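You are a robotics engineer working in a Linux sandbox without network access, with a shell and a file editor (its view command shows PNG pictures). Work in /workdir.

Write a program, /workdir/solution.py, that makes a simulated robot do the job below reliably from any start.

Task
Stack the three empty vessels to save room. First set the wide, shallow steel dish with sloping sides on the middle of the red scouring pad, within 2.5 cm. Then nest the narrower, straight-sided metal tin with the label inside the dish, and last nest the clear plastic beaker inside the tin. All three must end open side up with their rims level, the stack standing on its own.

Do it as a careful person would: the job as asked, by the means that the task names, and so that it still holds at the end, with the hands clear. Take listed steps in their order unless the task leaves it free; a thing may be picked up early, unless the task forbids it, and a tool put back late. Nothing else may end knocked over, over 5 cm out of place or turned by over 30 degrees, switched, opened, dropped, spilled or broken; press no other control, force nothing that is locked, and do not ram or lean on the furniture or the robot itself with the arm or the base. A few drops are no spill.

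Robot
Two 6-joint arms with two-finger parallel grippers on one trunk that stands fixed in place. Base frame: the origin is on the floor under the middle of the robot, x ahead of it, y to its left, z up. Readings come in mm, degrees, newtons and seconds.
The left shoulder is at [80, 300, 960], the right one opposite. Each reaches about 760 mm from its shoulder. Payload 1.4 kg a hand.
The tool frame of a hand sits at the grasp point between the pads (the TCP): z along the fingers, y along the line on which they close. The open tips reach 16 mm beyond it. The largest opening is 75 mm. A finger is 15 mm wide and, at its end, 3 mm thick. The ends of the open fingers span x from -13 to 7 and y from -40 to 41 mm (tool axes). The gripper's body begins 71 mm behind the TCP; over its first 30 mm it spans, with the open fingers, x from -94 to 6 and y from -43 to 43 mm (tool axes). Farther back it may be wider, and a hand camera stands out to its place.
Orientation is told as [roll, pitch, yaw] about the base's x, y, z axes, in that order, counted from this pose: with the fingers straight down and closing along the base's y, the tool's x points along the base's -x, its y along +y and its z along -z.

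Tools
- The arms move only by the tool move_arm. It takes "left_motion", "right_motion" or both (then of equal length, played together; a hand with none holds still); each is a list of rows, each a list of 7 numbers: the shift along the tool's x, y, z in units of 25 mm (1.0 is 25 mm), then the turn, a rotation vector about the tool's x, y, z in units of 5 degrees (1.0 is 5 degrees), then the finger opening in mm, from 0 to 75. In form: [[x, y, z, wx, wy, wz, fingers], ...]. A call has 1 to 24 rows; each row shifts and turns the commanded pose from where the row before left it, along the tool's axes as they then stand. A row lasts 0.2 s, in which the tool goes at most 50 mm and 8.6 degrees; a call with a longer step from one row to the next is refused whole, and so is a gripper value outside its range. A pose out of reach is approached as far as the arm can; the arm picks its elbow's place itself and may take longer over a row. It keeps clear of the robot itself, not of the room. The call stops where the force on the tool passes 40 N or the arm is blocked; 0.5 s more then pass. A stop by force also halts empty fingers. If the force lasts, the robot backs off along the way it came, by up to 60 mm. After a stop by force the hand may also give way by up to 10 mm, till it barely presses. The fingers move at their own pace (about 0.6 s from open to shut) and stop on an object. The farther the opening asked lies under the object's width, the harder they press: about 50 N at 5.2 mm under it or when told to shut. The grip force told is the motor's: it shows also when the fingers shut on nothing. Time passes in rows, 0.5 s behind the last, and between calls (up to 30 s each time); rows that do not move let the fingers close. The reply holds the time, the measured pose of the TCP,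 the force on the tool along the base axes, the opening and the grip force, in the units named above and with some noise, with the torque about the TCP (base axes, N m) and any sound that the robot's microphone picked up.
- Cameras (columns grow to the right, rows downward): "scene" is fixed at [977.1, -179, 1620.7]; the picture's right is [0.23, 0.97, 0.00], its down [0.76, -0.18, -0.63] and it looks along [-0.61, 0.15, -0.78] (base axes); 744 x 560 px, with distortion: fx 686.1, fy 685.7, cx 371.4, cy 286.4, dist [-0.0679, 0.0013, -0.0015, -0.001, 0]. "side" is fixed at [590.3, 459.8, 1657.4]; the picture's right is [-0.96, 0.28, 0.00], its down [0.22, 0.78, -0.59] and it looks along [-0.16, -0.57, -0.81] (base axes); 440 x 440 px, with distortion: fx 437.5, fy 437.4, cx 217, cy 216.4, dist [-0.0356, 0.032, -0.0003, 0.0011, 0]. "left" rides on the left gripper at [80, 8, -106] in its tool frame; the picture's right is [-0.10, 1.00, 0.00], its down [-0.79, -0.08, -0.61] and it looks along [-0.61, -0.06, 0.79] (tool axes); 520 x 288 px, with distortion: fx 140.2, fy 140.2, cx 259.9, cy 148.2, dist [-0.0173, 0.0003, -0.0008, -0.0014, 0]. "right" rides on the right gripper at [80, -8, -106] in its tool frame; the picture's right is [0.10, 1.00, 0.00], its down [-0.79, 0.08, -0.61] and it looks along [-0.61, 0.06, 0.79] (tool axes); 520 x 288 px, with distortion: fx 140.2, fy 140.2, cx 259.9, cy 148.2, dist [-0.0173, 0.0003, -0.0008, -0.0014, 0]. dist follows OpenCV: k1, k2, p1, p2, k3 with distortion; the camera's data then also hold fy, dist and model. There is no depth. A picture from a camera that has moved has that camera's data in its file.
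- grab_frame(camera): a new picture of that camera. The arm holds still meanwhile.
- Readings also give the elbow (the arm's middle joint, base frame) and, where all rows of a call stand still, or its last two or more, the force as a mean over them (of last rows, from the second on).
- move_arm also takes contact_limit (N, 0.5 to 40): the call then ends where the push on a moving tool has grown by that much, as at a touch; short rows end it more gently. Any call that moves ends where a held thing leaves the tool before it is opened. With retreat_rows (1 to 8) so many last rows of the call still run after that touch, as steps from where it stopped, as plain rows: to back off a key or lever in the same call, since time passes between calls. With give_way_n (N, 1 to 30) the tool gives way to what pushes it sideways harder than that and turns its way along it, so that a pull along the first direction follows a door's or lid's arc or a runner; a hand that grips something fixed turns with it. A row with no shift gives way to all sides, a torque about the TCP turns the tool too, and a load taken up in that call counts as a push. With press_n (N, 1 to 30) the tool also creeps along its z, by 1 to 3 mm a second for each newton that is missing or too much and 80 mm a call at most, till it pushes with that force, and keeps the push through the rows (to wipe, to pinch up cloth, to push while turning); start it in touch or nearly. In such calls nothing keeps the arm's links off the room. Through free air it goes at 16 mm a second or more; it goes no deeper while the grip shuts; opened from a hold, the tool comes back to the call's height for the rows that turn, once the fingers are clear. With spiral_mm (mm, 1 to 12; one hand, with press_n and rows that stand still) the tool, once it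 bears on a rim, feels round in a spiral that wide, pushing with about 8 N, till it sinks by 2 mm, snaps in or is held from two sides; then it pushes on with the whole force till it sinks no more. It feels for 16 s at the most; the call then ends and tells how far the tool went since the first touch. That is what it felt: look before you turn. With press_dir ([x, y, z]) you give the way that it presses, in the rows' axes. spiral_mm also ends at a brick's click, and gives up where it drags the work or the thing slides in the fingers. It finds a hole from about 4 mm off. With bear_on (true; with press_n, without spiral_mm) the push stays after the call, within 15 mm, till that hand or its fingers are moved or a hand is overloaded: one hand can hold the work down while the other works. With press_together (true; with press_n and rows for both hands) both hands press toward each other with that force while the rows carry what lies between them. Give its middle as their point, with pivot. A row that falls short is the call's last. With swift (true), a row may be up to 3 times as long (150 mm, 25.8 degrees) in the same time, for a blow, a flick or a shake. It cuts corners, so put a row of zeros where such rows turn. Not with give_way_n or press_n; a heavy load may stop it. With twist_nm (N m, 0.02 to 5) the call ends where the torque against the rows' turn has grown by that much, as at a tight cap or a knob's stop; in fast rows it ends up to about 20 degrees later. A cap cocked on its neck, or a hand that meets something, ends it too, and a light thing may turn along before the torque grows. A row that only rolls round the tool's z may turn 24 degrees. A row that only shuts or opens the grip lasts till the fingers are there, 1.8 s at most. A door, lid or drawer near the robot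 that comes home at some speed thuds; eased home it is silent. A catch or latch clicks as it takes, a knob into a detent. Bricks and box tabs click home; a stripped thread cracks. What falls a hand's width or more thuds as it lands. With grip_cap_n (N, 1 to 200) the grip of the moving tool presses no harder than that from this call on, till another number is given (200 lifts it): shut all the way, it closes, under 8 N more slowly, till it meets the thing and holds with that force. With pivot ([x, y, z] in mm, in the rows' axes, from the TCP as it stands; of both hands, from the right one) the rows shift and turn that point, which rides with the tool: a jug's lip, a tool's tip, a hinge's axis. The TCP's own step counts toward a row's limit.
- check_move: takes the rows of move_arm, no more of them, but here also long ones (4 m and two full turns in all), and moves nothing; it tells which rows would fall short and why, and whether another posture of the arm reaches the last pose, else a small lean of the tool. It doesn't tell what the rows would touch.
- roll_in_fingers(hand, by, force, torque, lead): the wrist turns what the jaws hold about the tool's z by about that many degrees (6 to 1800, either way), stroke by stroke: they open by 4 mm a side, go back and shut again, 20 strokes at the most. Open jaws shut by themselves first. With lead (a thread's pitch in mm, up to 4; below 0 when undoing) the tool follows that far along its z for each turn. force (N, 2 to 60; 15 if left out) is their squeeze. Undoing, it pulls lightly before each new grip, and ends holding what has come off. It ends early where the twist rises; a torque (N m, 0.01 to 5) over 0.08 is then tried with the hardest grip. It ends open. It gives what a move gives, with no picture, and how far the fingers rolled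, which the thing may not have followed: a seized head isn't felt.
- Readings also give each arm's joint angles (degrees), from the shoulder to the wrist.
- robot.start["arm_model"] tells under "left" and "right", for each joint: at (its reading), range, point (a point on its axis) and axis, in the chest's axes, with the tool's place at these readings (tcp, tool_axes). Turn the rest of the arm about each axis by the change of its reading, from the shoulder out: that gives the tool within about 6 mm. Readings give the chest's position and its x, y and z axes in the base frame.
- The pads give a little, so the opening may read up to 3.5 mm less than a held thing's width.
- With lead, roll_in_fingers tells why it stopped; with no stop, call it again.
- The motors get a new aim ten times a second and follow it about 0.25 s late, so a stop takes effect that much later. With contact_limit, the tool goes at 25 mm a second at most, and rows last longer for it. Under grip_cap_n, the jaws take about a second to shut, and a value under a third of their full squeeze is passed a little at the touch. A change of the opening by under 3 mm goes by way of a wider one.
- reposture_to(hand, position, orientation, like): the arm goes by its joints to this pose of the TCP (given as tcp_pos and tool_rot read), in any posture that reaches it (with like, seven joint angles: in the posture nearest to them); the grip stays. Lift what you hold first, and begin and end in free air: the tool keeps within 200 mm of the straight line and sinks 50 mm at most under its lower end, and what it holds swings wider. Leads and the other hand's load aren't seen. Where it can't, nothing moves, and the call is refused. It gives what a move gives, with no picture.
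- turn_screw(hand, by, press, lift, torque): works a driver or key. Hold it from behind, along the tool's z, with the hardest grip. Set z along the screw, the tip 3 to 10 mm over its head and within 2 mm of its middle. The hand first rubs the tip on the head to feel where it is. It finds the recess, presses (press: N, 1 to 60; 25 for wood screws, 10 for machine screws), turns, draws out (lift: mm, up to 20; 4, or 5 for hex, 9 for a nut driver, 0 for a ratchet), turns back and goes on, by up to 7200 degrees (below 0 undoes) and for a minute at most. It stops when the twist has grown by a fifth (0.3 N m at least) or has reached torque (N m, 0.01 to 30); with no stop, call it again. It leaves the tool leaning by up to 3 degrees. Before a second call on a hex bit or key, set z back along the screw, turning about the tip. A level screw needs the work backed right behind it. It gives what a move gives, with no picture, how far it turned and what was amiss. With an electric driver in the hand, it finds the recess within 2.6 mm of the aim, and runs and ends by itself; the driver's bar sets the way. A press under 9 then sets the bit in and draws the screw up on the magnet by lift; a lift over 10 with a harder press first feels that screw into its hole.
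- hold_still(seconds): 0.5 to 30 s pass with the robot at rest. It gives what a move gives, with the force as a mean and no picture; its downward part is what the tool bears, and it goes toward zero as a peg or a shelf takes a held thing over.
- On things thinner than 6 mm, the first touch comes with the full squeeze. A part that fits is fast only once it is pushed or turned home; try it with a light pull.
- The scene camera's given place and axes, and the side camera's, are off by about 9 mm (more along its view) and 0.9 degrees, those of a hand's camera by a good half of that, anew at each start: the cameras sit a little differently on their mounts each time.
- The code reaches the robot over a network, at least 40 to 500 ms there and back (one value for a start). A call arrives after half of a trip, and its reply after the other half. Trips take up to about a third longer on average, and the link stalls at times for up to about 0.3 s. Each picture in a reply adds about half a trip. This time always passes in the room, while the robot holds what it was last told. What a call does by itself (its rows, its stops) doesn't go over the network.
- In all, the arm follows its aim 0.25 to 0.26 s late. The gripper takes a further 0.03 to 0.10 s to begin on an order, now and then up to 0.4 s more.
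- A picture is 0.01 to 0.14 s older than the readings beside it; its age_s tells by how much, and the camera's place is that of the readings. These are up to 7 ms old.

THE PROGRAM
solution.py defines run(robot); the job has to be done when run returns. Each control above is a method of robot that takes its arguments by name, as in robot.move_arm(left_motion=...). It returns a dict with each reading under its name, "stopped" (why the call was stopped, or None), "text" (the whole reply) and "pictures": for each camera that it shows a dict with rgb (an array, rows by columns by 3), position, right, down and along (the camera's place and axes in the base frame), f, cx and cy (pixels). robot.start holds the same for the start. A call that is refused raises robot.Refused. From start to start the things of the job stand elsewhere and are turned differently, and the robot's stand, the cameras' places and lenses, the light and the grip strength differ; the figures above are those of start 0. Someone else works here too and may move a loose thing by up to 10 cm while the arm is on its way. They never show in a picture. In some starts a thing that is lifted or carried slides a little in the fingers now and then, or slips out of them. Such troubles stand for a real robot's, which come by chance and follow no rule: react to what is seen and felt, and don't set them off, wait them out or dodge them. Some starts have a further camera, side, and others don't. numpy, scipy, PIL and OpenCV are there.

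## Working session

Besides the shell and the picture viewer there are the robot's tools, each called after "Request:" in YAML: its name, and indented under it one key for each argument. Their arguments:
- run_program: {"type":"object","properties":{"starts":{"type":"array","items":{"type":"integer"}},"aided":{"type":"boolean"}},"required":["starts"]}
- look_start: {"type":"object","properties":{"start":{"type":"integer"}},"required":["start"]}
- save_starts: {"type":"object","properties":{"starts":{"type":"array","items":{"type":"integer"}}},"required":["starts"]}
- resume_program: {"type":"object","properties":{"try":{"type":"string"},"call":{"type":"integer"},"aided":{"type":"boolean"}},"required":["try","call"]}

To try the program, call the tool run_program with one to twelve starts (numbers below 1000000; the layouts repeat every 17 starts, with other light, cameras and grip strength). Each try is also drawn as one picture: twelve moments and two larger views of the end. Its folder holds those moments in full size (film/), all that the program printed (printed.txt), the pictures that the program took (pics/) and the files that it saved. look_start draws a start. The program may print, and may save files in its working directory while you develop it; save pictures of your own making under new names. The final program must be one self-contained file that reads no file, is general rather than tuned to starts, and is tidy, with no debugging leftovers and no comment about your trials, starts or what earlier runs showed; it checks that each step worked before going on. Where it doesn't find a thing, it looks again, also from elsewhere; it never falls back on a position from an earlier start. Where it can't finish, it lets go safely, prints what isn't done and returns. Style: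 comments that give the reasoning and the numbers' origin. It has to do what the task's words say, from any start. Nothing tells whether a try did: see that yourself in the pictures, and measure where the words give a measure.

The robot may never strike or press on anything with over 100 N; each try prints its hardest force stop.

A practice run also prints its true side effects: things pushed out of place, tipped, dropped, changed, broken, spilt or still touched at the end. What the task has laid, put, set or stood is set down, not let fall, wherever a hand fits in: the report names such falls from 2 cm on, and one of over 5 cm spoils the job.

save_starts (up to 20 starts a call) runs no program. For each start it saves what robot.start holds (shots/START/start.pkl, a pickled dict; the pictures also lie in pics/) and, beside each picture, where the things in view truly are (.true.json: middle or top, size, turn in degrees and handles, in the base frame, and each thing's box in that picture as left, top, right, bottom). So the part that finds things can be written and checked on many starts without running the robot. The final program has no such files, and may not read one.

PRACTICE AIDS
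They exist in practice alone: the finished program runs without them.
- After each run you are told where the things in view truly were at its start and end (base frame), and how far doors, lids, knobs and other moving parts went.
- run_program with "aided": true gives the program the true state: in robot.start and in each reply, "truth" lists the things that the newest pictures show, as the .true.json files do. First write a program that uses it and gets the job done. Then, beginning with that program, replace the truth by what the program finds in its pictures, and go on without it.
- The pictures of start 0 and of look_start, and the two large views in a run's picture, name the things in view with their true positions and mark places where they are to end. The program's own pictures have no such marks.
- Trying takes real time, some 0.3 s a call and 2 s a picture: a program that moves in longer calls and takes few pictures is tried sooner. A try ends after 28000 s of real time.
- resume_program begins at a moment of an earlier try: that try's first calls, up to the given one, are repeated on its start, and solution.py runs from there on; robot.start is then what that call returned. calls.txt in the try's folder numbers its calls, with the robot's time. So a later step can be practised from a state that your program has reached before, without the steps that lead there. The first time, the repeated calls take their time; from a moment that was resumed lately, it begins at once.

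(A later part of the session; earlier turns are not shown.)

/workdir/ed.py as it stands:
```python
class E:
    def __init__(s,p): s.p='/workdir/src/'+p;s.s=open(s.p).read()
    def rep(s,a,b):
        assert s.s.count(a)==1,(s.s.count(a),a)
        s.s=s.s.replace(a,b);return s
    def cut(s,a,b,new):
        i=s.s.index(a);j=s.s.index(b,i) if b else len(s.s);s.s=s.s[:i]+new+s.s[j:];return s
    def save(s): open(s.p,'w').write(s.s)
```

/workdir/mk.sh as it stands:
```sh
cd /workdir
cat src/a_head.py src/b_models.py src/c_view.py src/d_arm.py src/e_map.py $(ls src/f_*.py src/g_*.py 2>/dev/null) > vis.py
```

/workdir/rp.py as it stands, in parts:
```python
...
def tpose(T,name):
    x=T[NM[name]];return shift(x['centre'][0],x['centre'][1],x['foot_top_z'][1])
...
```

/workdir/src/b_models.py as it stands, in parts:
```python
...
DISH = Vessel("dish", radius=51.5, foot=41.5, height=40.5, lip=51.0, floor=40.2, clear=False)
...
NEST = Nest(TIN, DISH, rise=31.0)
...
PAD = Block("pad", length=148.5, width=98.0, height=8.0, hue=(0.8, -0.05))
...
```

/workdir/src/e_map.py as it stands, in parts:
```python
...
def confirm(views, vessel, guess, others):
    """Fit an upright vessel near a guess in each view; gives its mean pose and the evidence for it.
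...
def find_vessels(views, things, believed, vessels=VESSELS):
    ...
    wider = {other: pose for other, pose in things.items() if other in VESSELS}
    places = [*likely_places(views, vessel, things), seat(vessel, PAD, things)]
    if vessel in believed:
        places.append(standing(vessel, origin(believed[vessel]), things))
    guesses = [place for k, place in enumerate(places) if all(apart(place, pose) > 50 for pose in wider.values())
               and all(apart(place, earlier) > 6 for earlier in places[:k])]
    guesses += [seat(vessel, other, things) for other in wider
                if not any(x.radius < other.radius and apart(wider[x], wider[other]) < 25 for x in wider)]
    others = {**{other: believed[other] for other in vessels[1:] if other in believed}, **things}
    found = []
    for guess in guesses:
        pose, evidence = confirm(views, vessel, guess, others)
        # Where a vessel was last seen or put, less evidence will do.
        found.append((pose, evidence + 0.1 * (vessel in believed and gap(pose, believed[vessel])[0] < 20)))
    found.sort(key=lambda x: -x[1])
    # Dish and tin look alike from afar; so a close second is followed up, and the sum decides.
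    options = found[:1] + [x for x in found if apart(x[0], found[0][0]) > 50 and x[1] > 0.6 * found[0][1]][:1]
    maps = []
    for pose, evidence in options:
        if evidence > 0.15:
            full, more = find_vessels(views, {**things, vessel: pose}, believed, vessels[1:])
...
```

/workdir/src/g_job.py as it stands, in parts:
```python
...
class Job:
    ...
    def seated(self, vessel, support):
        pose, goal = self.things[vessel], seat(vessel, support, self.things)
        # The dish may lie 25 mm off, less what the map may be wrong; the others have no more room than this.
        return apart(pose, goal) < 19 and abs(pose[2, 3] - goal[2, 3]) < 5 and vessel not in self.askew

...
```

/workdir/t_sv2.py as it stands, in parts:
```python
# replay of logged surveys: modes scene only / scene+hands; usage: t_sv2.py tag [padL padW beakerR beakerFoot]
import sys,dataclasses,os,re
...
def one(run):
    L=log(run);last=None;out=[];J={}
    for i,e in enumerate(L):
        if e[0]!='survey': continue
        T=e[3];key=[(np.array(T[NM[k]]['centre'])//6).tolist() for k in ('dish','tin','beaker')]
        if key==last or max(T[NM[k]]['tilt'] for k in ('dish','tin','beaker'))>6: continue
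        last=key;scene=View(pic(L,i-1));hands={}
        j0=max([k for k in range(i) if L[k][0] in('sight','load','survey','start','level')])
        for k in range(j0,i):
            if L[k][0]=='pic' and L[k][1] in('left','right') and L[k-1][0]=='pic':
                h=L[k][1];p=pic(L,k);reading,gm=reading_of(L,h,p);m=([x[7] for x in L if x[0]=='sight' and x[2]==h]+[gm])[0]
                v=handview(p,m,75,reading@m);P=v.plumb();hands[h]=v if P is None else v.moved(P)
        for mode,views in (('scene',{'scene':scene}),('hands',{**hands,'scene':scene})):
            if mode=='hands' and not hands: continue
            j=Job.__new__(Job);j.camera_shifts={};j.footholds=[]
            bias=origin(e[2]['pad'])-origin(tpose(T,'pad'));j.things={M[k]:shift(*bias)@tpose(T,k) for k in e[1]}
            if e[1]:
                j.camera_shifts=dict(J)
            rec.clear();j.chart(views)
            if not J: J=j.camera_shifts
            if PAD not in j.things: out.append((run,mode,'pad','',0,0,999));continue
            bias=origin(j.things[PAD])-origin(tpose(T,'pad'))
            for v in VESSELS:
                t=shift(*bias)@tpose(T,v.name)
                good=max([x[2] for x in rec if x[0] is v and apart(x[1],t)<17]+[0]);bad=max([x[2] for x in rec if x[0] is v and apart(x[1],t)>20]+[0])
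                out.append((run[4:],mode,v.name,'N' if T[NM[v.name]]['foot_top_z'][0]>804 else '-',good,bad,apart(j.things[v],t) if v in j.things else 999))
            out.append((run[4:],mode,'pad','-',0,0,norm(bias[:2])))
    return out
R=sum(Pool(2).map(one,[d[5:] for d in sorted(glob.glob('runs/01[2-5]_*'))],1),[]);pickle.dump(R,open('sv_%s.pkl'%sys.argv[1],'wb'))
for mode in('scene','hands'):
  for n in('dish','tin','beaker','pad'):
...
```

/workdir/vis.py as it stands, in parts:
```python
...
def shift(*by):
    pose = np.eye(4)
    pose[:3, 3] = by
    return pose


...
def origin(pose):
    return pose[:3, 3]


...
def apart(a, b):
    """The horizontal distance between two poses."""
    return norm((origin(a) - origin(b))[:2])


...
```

View /workdir/pics/b1.png

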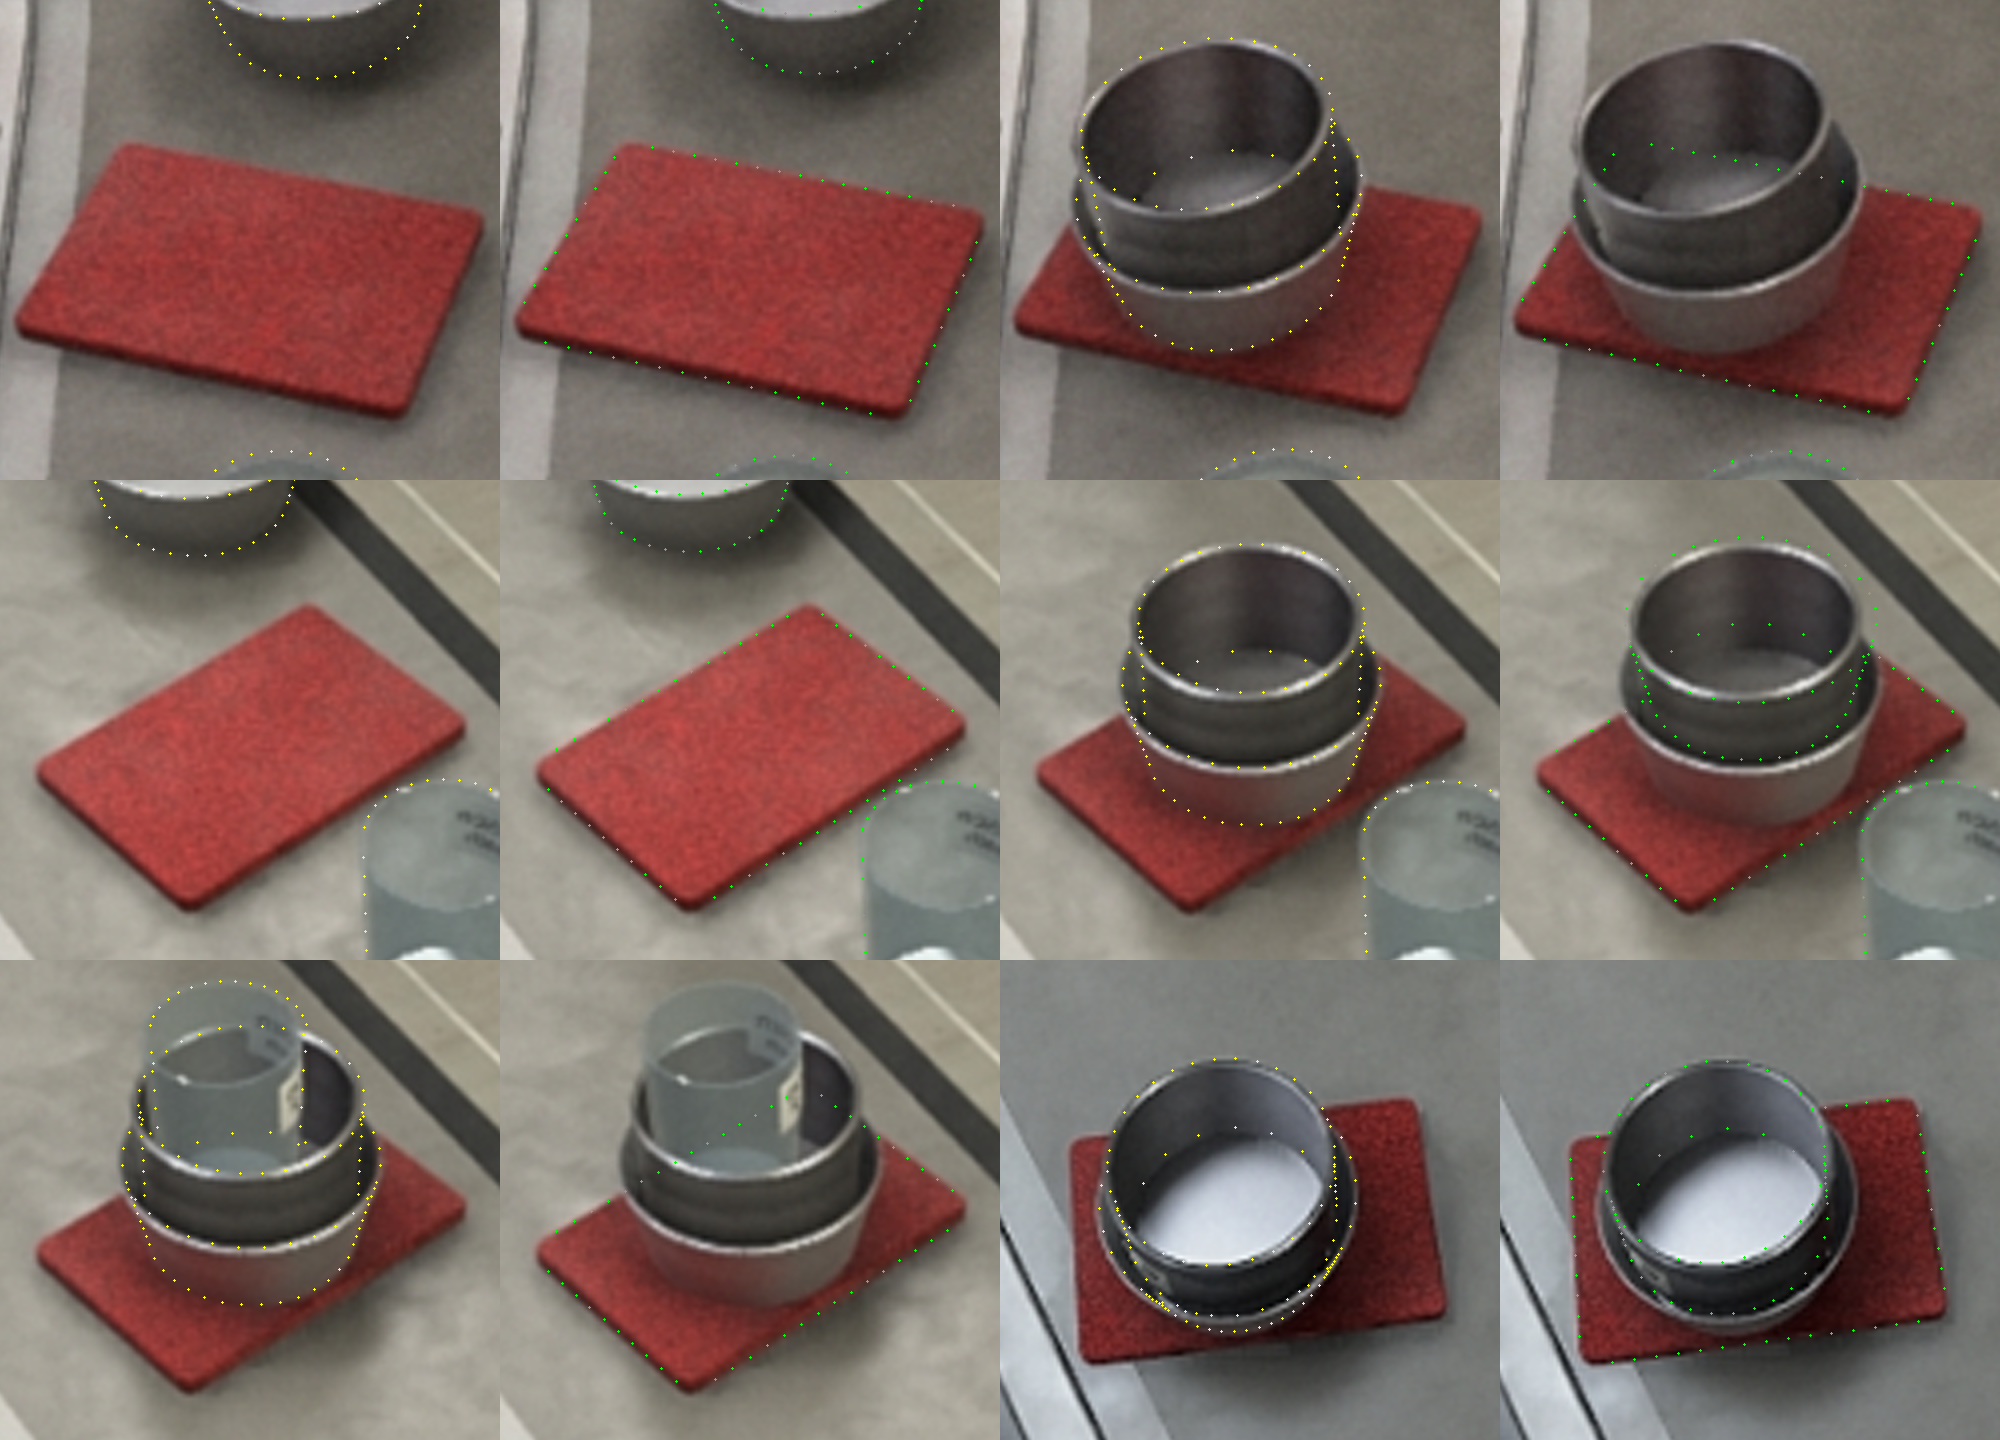

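```bash
cd /workdir && export OMP_NUM_THREADS=1 && cat > e1.py <<'EOF'
from ed import E
e=E('e_map.py')
e.rep("""    others = {**{other: believed[other] for other in vessels[1:] if other in believed}, **things}
""","")
e.rep("""        pose, evidence = confirm(views, vessel, guess, others)
""","""        pose, evidence = confirm(views, vessel, guess, things)
        if vessel is DISH:  # a tin in it would hide half of it
            nest, with_tin = confirm(views, NEST, shift(0, 0, NEST.rise) @ guess, things)
            if with_tin > evidence:
                pose, evidence = shift(0, 0, -NEST.rise) @ nest, with_tin
""")
e.save()
e=E('g_job.py')
e.rep("""        # The dish may lie 25 mm off, less what the map may be wrong; the others have no more room than this.
        return apart(pose, goal) < 19 and abs""","""        # The dish may lie 25 mm off, less what the map may be wrong; the others are nested if their height says so.
        return apart(pose, goal) < (19 if vessel is DISH else 30) and abs""")
e.save()
s=open('t_sv2.py').read()
s=s.replace("(('scene',{'scene':scene}),('hands',{**hands,'scene':scene}))","(('hands',{**hands,'scene':scene}),('scene',{'scene':scene}),('blank',{'scene':scene}))")
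s=s.replace("            if mode=='hands' and not hands: continue","            if mode=='hands' and not hands or mode!='hands' and not e[1] or mode=='blank' and T[NM['tin']]['foot_top_z'][0]<804: continue")
s=s.replace("bias=origin(e[2]['pad'])-origin(tpose(T,'pad'));j.things={M[k]:shift(*bias)@tpose(T,k) for k in e[1]}","j.things={M[k]:shift(*B)@tpose(T,k) for k in e[1] if mode!='blank'}")
s=s.replace("            if not J: J=j.camera_shifts\n","            if not J: J=j.camera_shifts;B=origin(j.things[PAD])-origin(tpose(T,'pad'))\n")
s=s.replace("for mode in('scene','hands')","for mode in('scene','blank','hands')")
open('t_sv2.py','w').write(s)
EOF
python e1.py; sh mk.sh; python t_sv2.py nest > o_nest.txt 2>&1; cat o_nest.txt
```

```text
Still running in the background as job /tmp/bash_jobs.1000/590e31dc5440 (pid 6199).
```

```bash
cd /workdir; for i in $(seq 1 110); do [ -f /tmp/bash_jobs.1000/590e31dc5440/rc ] && break; sleep 5; done; cat /tmp/bash_jobs.1000/590e31dc5440/rc; cat o_nest.txt; pgrep -fa t_sv2 | head -3
```

```text
0
scene dish   - n  2 evidence mean 0.24 p10 0.20 err med 2.4 p90 2.6 missing [] wrong []
scene dish   N n112 evidence mean 0.29 p10 0.19 err med 1.4 p90 2.5 missing [] wrong []
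scene tin    - n 47 evidence mean 0.30 p10 0.14 err med 4.0 p90 6.4 missing ['48'] wrong []
scene tin    N n 67 evidence mean 0.22 p10 0.14 err med 1.7 p90 3.2 missing [] wrong []
scene beaker - n 81 evidence mean 0.39 p10 0.22 err med 2.3 p90 5.4 missing [] wrong []
scene beaker N n 33 evidence mean 0.25 p10 0.07 err med 2.4 p90 6.2 missing ['40', '61'] wrong []
scene pad    - n114 evidence mean 0.00 p10 0.00 err med 8.2 p90 14.7 missing [] wrong []
blank dish   N n 65 evidence mean 0.23 p10 0.13 err med 1.6 p90 3.2 missing ['56', '56'] wrong ['49:97', '49:98', '51:100', '51:100']
blank tin    N n 65 evidence mean 0.20 p10 0.08 err med 2.2 p90 999.0 missing ['35', '36', '37', '37', '35', '42', '45', '45', '48', '56', '56', '67', '68'] wrong ['49:99', '49:99', '51:101', '51:101']
blank beaker - n 33 evidence mean 0.36 p10 0.14 err med 3.2 p90 41.4 missing ['52'] wrong ['49:92', '51:97', '56:49']
blank beaker N n 32 evidence mean 0.17 p10 0.00 err med 14.6 p90 999.0 missing ['37', '40', '45', '46', '48', '51', '52', '56', '61', '67'] wrong ['35:34', '36:22', '35:37', '42:28', '49:102', '68:29']
blank pad    - n 65 evidence mean 0.00 p10 0.00 err med 8.6 p90 19.7 missing [] wrong []
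hands dish   - n 34 evidence mean 0.49 p10 0.29 err med 2.0 p90 3.5 missing [] wrong []
hands dish   N n 10 evidence mean 0.56 p10 0.38 err med 1.1 p90 2.4 missing [] wrong []
hands tin    - n 42 evidence mean 0.89 p10 0.58 err med 3.3 p90 5.2 missing [] wrong []
hands tin    N n  2 evidence mean 0.21 p10 0.20 err med 1.5 p90 1.7 missing [] wrong []
hands beaker - n 42 evidence mean 0.98 p10 0.70 err med 2.4 p90 4.5 missing ['52'] wrong []
hands beaker N n  2 evidence mean 0.34 p10 0.30 err med 2.6 p90 2.9 missing [] wrong []
hands pad    - n 44 evidence mean 0.00 p10 0.00 err med 8.8 p90 14.6 missing [] wrong []
```

```bash
cd /workdir && ls && wc -l src/*.py vis.py && cat src/z_dev.py && cat mk.sh dev.sh
```

```text
base.py
beak.pkl
dev.sh
e1.py
ed.py
exp1.py
exp2.py
exp3.py
exp4.py
kin.py
lib.py
mk.sh
o1.txt
o2.txt
o_nest.txt
o_ray.txt
pics
rp.py
runs
shots
sm.py
solution.py
src
src_v010
start0
summ.py
sv_base.pkl
sv_nest.pkl
sv_ray.pkl
t_b1.py
t_b2.py
t_b3.py
t_b4.py
t_b5.py
t_bias.py
t_bk.py
t_bk2.py
t_bk3.py
t_cal.py
t_cal2.py
t_f1.py
t_f2.py
t_f3.py
t_fs.py
t_gr.py
t_j.py
t_j2.py
t_l.py
t_lag.py
t_ld.py
t_map.py
t_off.py
t_ov.py
t_pl.py
t_plan.py
t_r.py
t_rel.py
t_rel2.py
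t_rel3.py
t_s.py
t_sc.py
t_scan.py
t_set.py
t_sl.py
t_sp.py
t_sv.py
t_sv2.py
t_tl.py
t_v1.py
t_view.py
t_vp.py
t_z.py
vis.py
vis_base.py
vp.pkl
   103 src/a_head.py
   155 src/b_models.py
   225 src/c_view.py
   222 src/d_arm.py
   112 src/e_map.py
   133 src/f_plan.py
   405 src/g_job.py
   160 src/vis0.py
   111 src/z_dev.py
  1355 vis.py
  2981 total


# ============================ DEV HARNESS (not part of the solution)
import pickle as _pk, traceback as _tb
_FAULT=['dish','tin','tin','beaker','beaker']
_LOG=[];_TXT=[];_ST={'truth':None,'pic':None,'t':0}
_NM={'dish':'weighing dish','tin':'scrap tin','beaker':'degreaser beaker','pad':'scouring pad','brush':'nail brush'}
def _say(*a): _TXT.append('%6.1f '%_ST['t']+' '.join(str(x) for x in a))
def _tr(name):
    t=_ST['truth'] or {};x=t.get(_NM[name])
    return '' if not x else '%s%s t%s'%(name,[int(v) for v in x['centre'][:2]]+[int(v) for v in x['foot_top_z']],x['tilt'])
class _Rob:
    def __init__(s,r): s.r=r;s.start=r.start;s.noside();s.Refused=r.Refused;s.note(r.start)
    def noside(s):
        if int(abs(s.start['pictures']['scene']['position'][0]))%2 and 'side' in s.start['pictures']:
            s.start=dict(s.start);s.start['pictures']={k:v for k,v in s.start['pictures'].items() if k!='side'};_say('NO SIDE')
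    def note(s,rep):
        if 'time_s' in rep: _ST['t']=rep['time_s']
        if rep.get('truth'):
            t=rep['truth'];_ST['truth']={**(_ST['truth'] or {}),**{x['name']:x for x in (t['things'] if isinstance(t,dict) else t)}}
    def fault(s,k):
        if not _FAULT or _ST.get('done'): return None
        j=_ST['job'];arm=j.busy
        if not(arm and arm.load): return None
        if 'plan' not in _ST:
            g=np.random.default_rng(int(abs(s.start['pictures']['scene']['position'][1])*10));_ST['plan']=[_FAULT[g.integers(len(_FAULT))],int(g.integers(12,62))];_say('FAULT planned',_ST['plan'])
        if arm.load.name!=_ST['plan'][0]: return None
        (key,rows),=k.items();n=_ST['plan'][1];_ST['plan'][1]-=len(rows)
        if n>=len(rows): return None
        _ST['done']=1;z=[0]*6;o=min(arm.width+10,75)
        rep=s.r.move_arm(**{key:rows[:n]+[rows[n][:6]+[o]]+[z+[o]]*4});s.note(rep);_say('FAULT before',_tr(arm.load.name),'->')
        rep=dict(s.r.move_arm(**{key:[z+[o]]*10}));s.r.grab_frame(camera='scene');s.note(rep)
        rep=dict(s.r.move_arm(**{key:[z+[0]]*2}));s.note(rep);rep['stopped']='stopped: FAULT';_say('FAULT after',' '.join(_tr(m.name) for m in VESSELS));return rep
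    def move_arm(s,**k):
        rep=s.fault(k) or s.r.move_arm(**k);s.note(rep);_ST['rep']=rep
        _LOG.append(('move',k,{a:b for a,b in rep.items() if a not in('truth','pictures')},_ST['truth']))
        if rep['stopped']: _say('STOPPED',rep['stopped'])
        return rep
    def grab_frame(s,**k):
        rep=s.r.grab_frame(**k);s.note(rep);p=dict(rep['pictures'][k['camera']])
        p['rgb']=cv2.imencode('.png',p['rgb'])[1];_ST['pic']=len(_LOG)
        _LOG.append(('pic',k['camera'],p,_ST['truth']));return rep
def _names(d): return {m.name:p.copy() for m,p in d.items()}
def _wrap(cls,name,before=None,after=None):
    f=getattr(cls,name)
    def g(self,*a,**k):
        c=before(self,*a,**k) if before else None
        r=f(self,*a,**k)
        if after: after(c,r,self,*a,**k)
        return r
    setattr(cls,name,g)
_fits=[]
_wrap(Job,'work',lambda j:_ST.update(job=j))
_wrap(View,'fit',after=lambda c,r,v,m,*a,**k:_fits.append(r))
def _best(): return max(_fits,key=lambda x:x[1]) if _fits else (np.eye(4),0)
def _b_sight(j,arm,view,model,first,*a,**k):
    _fits.clear();_LOG.append(('sight',_ST['pic'],arm.hand,model.name,first,view.pose.copy(),arm.pose,arm.mount.copy(),arm.width,_names(j.things),arm.load and arm.load.name,arm.held,_ST['truth']))
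    return arm.pose
def _a_sight(c,r,j,arm,view,model,first,*a,**k):
    p,s=_best();d=inv(c)@arm.pose
    x=''
    if arm.load:
        l=arm.pose@arm.held;x='| load rel %s tilt %s | %s'%((origin(l)-origin(j.things[model])).round(1),np.degrees(l[:2,2]).round(1),_tr(arm.load.name))
    _say(' sight',model.name,'%.2f'%s,'n%d'%len(_fits),'moved' if r else '','corr',(origin(arm.pose)-origin(c)).round(1),rotation_of(d).round(1),'off',arm.offset.round(),rotation_of(arm.lean).round(1),x,_tr(model.name))
_wrap(Job,'sight',_b_sight,_a_sight)
def _b_search(j,arm,view,model,guess,offsets,doubt):
    if doubt==3: return _b_sight(j,arm,view,model,False)
def _a_search(c,r,j,arm,view,model,guess,offsets,doubt):
    if doubt==3:
        a=copy.copy(arm);a.register(r[0],guess);_a_sight(c,False,j,a,view,model,False)
_wrap(Job,'search',_b_search,_a_search)
def _a_level(c,r,j):
    n=max(_fits[:3],key=lambda x:x[1]);del _fits[:3];_LOG.append(('level',_ST['pic'],_names(j.things),_ST['truth']))
    _say('level %.2f tilt %.1f nest %.2f'%(_best()[1],tilt(_best()[0]),n[1]),(origin(n[0])-origin(j.things[TIN])).round(),_tr('tin'),_tr('beaker'))
_wrap(Job,'check_level',lambda j:_fits.clear(),_a_level)
_wrap(View,'plumb',after=lambda c,r,v:r is None and _say('NO PLUMB'))
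def _b_load(j,arm,view):
    _fits.clear();_LOG.append(('load',_ST['pic'],arm.hand,arm.load.name,arm.held.copy(),arm.pose,arm.mount.copy(),arm.width,_ST['truth']));return arm.held
def _a_load(c,r,j,arm,view):
    p,s=_best();d=p@inv(c);_say(' load %.2f'%s,'w',arm.width,'d',origin(d).round(1),rotation_of(d).round(1),_tr(arm.load.name))
_wrap(Job,'check_load',_b_load,_a_load)
def _a_survey(c,r,j,*a,**k):
    _LOG.append(('survey',c,_names(j.things),_ST['truth']))
    _say('survey',' '.join('%s%s t%.1f'%(m.name,origin(p).round().astype(int).tolist(),tilt(p)) for m,p in j.things.items()))
    _say('  true',' '.join(_tr(m.name) for m in (PAD,*VESSELS,BRUSH)))
_wrap(Job,'survey',lambda j,*a,**k:_names(j.things),_a_survey)
_wrap(Arm,'calibrate',lambda a:_fits.clear(),lambda c,r,a:_say('mount',a.hand,'%.2f'%_best()[1],origin(_best()[0]).round(1)))
_wrap(Job,'plan',after=lambda c,r,j,v,s:_say('plan',v.name,r[0].hand,r[1].side,r[1].pitch,None if r[2] is None else origin(r[2]).round()))
def _a_settle(c,r,arm,goal,*a,**k): _say('  settle n%d'%(len(_LOG)-c),(origin(arm.pose)-origin(goal)).round(1),'%.1f'%gap(arm.pose,goal)[1],'st%.0f'%arm.stretch(arm.pose))
_wrap(Arm,'settle',lambda *a,**k:len(_LOG),_a_settle)
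def _a_follow(c,r,arm,path,*a,**k):
    if _ST.get('down') is not None: _say('   down',(origin(arm.pose)-origin(_ST['down'])).round(1),'want %.1f got %.1f'%(c[2,3]-path[-1][2,3],c[2,3]-arm.pose[2,3]),_tr(_ST['dn']))
    elif len(path)>1: _say('  went',arm.hand,(origin(arm.pose)-origin(path[-1])).round(1),'%.1f'%gap(arm.pose,path[-1])[1])
_wrap(Arm,'follow',lambda arm,*a,**k:arm.pose,_a_follow)
_wrap(Arm,'press',lambda arm,*a,**k:arm.pose,lambda c,r,arm,d:_a_follow(c,r,arm,[shift(*d)@c]))
def _b_down(j,arm,goal): _ST['down']=goal@inv(arm.held);_ST['dn']=arm.load.name
_wrap(Job,'set_down',_b_down)
def _a_fing(c,r,arm,o):
    _ST['down']=None;_say('  fingers',o,'->',arm.width,'moved',(origin(arm.pose)-origin(c)).round(1),' '.join(_tr(m.name) for m in VESSELS))
_wrap(Arm,'set_fingers',lambda arm,o:arm.pose,_a_fing)
_print=print
def print(*a):
    _say('##',*a)
    if 'hand takes' not in a[0]: _print(*a)
_run=run
def run(robot):
    _LOG.append(('start',{a:b for a,b in robot.start.items() if a!='pictures'},{c:{a:b for a,b in p.items() if a!='rgb'} for c,p in robot.start['pictures'].items()}))
    try: _run(_Rob(robot))
    except Exception: _say(_tb.format_exc());raise
    finally:
        _pk.dump(_LOG,open('log.pkl','wb'));open('dev.txt','w').write('\n'.join(_TXT)+'\n')
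cd /workdir
cat src/a_head.py src/b_models.py src/c_view.py src/d_arm.py src/e_map.py $(ls src/f_*.py src/g_*.py 2>/dev/null) > vis.py
cd /workdir; sh mk.sh; cat vis.py src/z_dev.py > solution.py; python -c "import solution"
```

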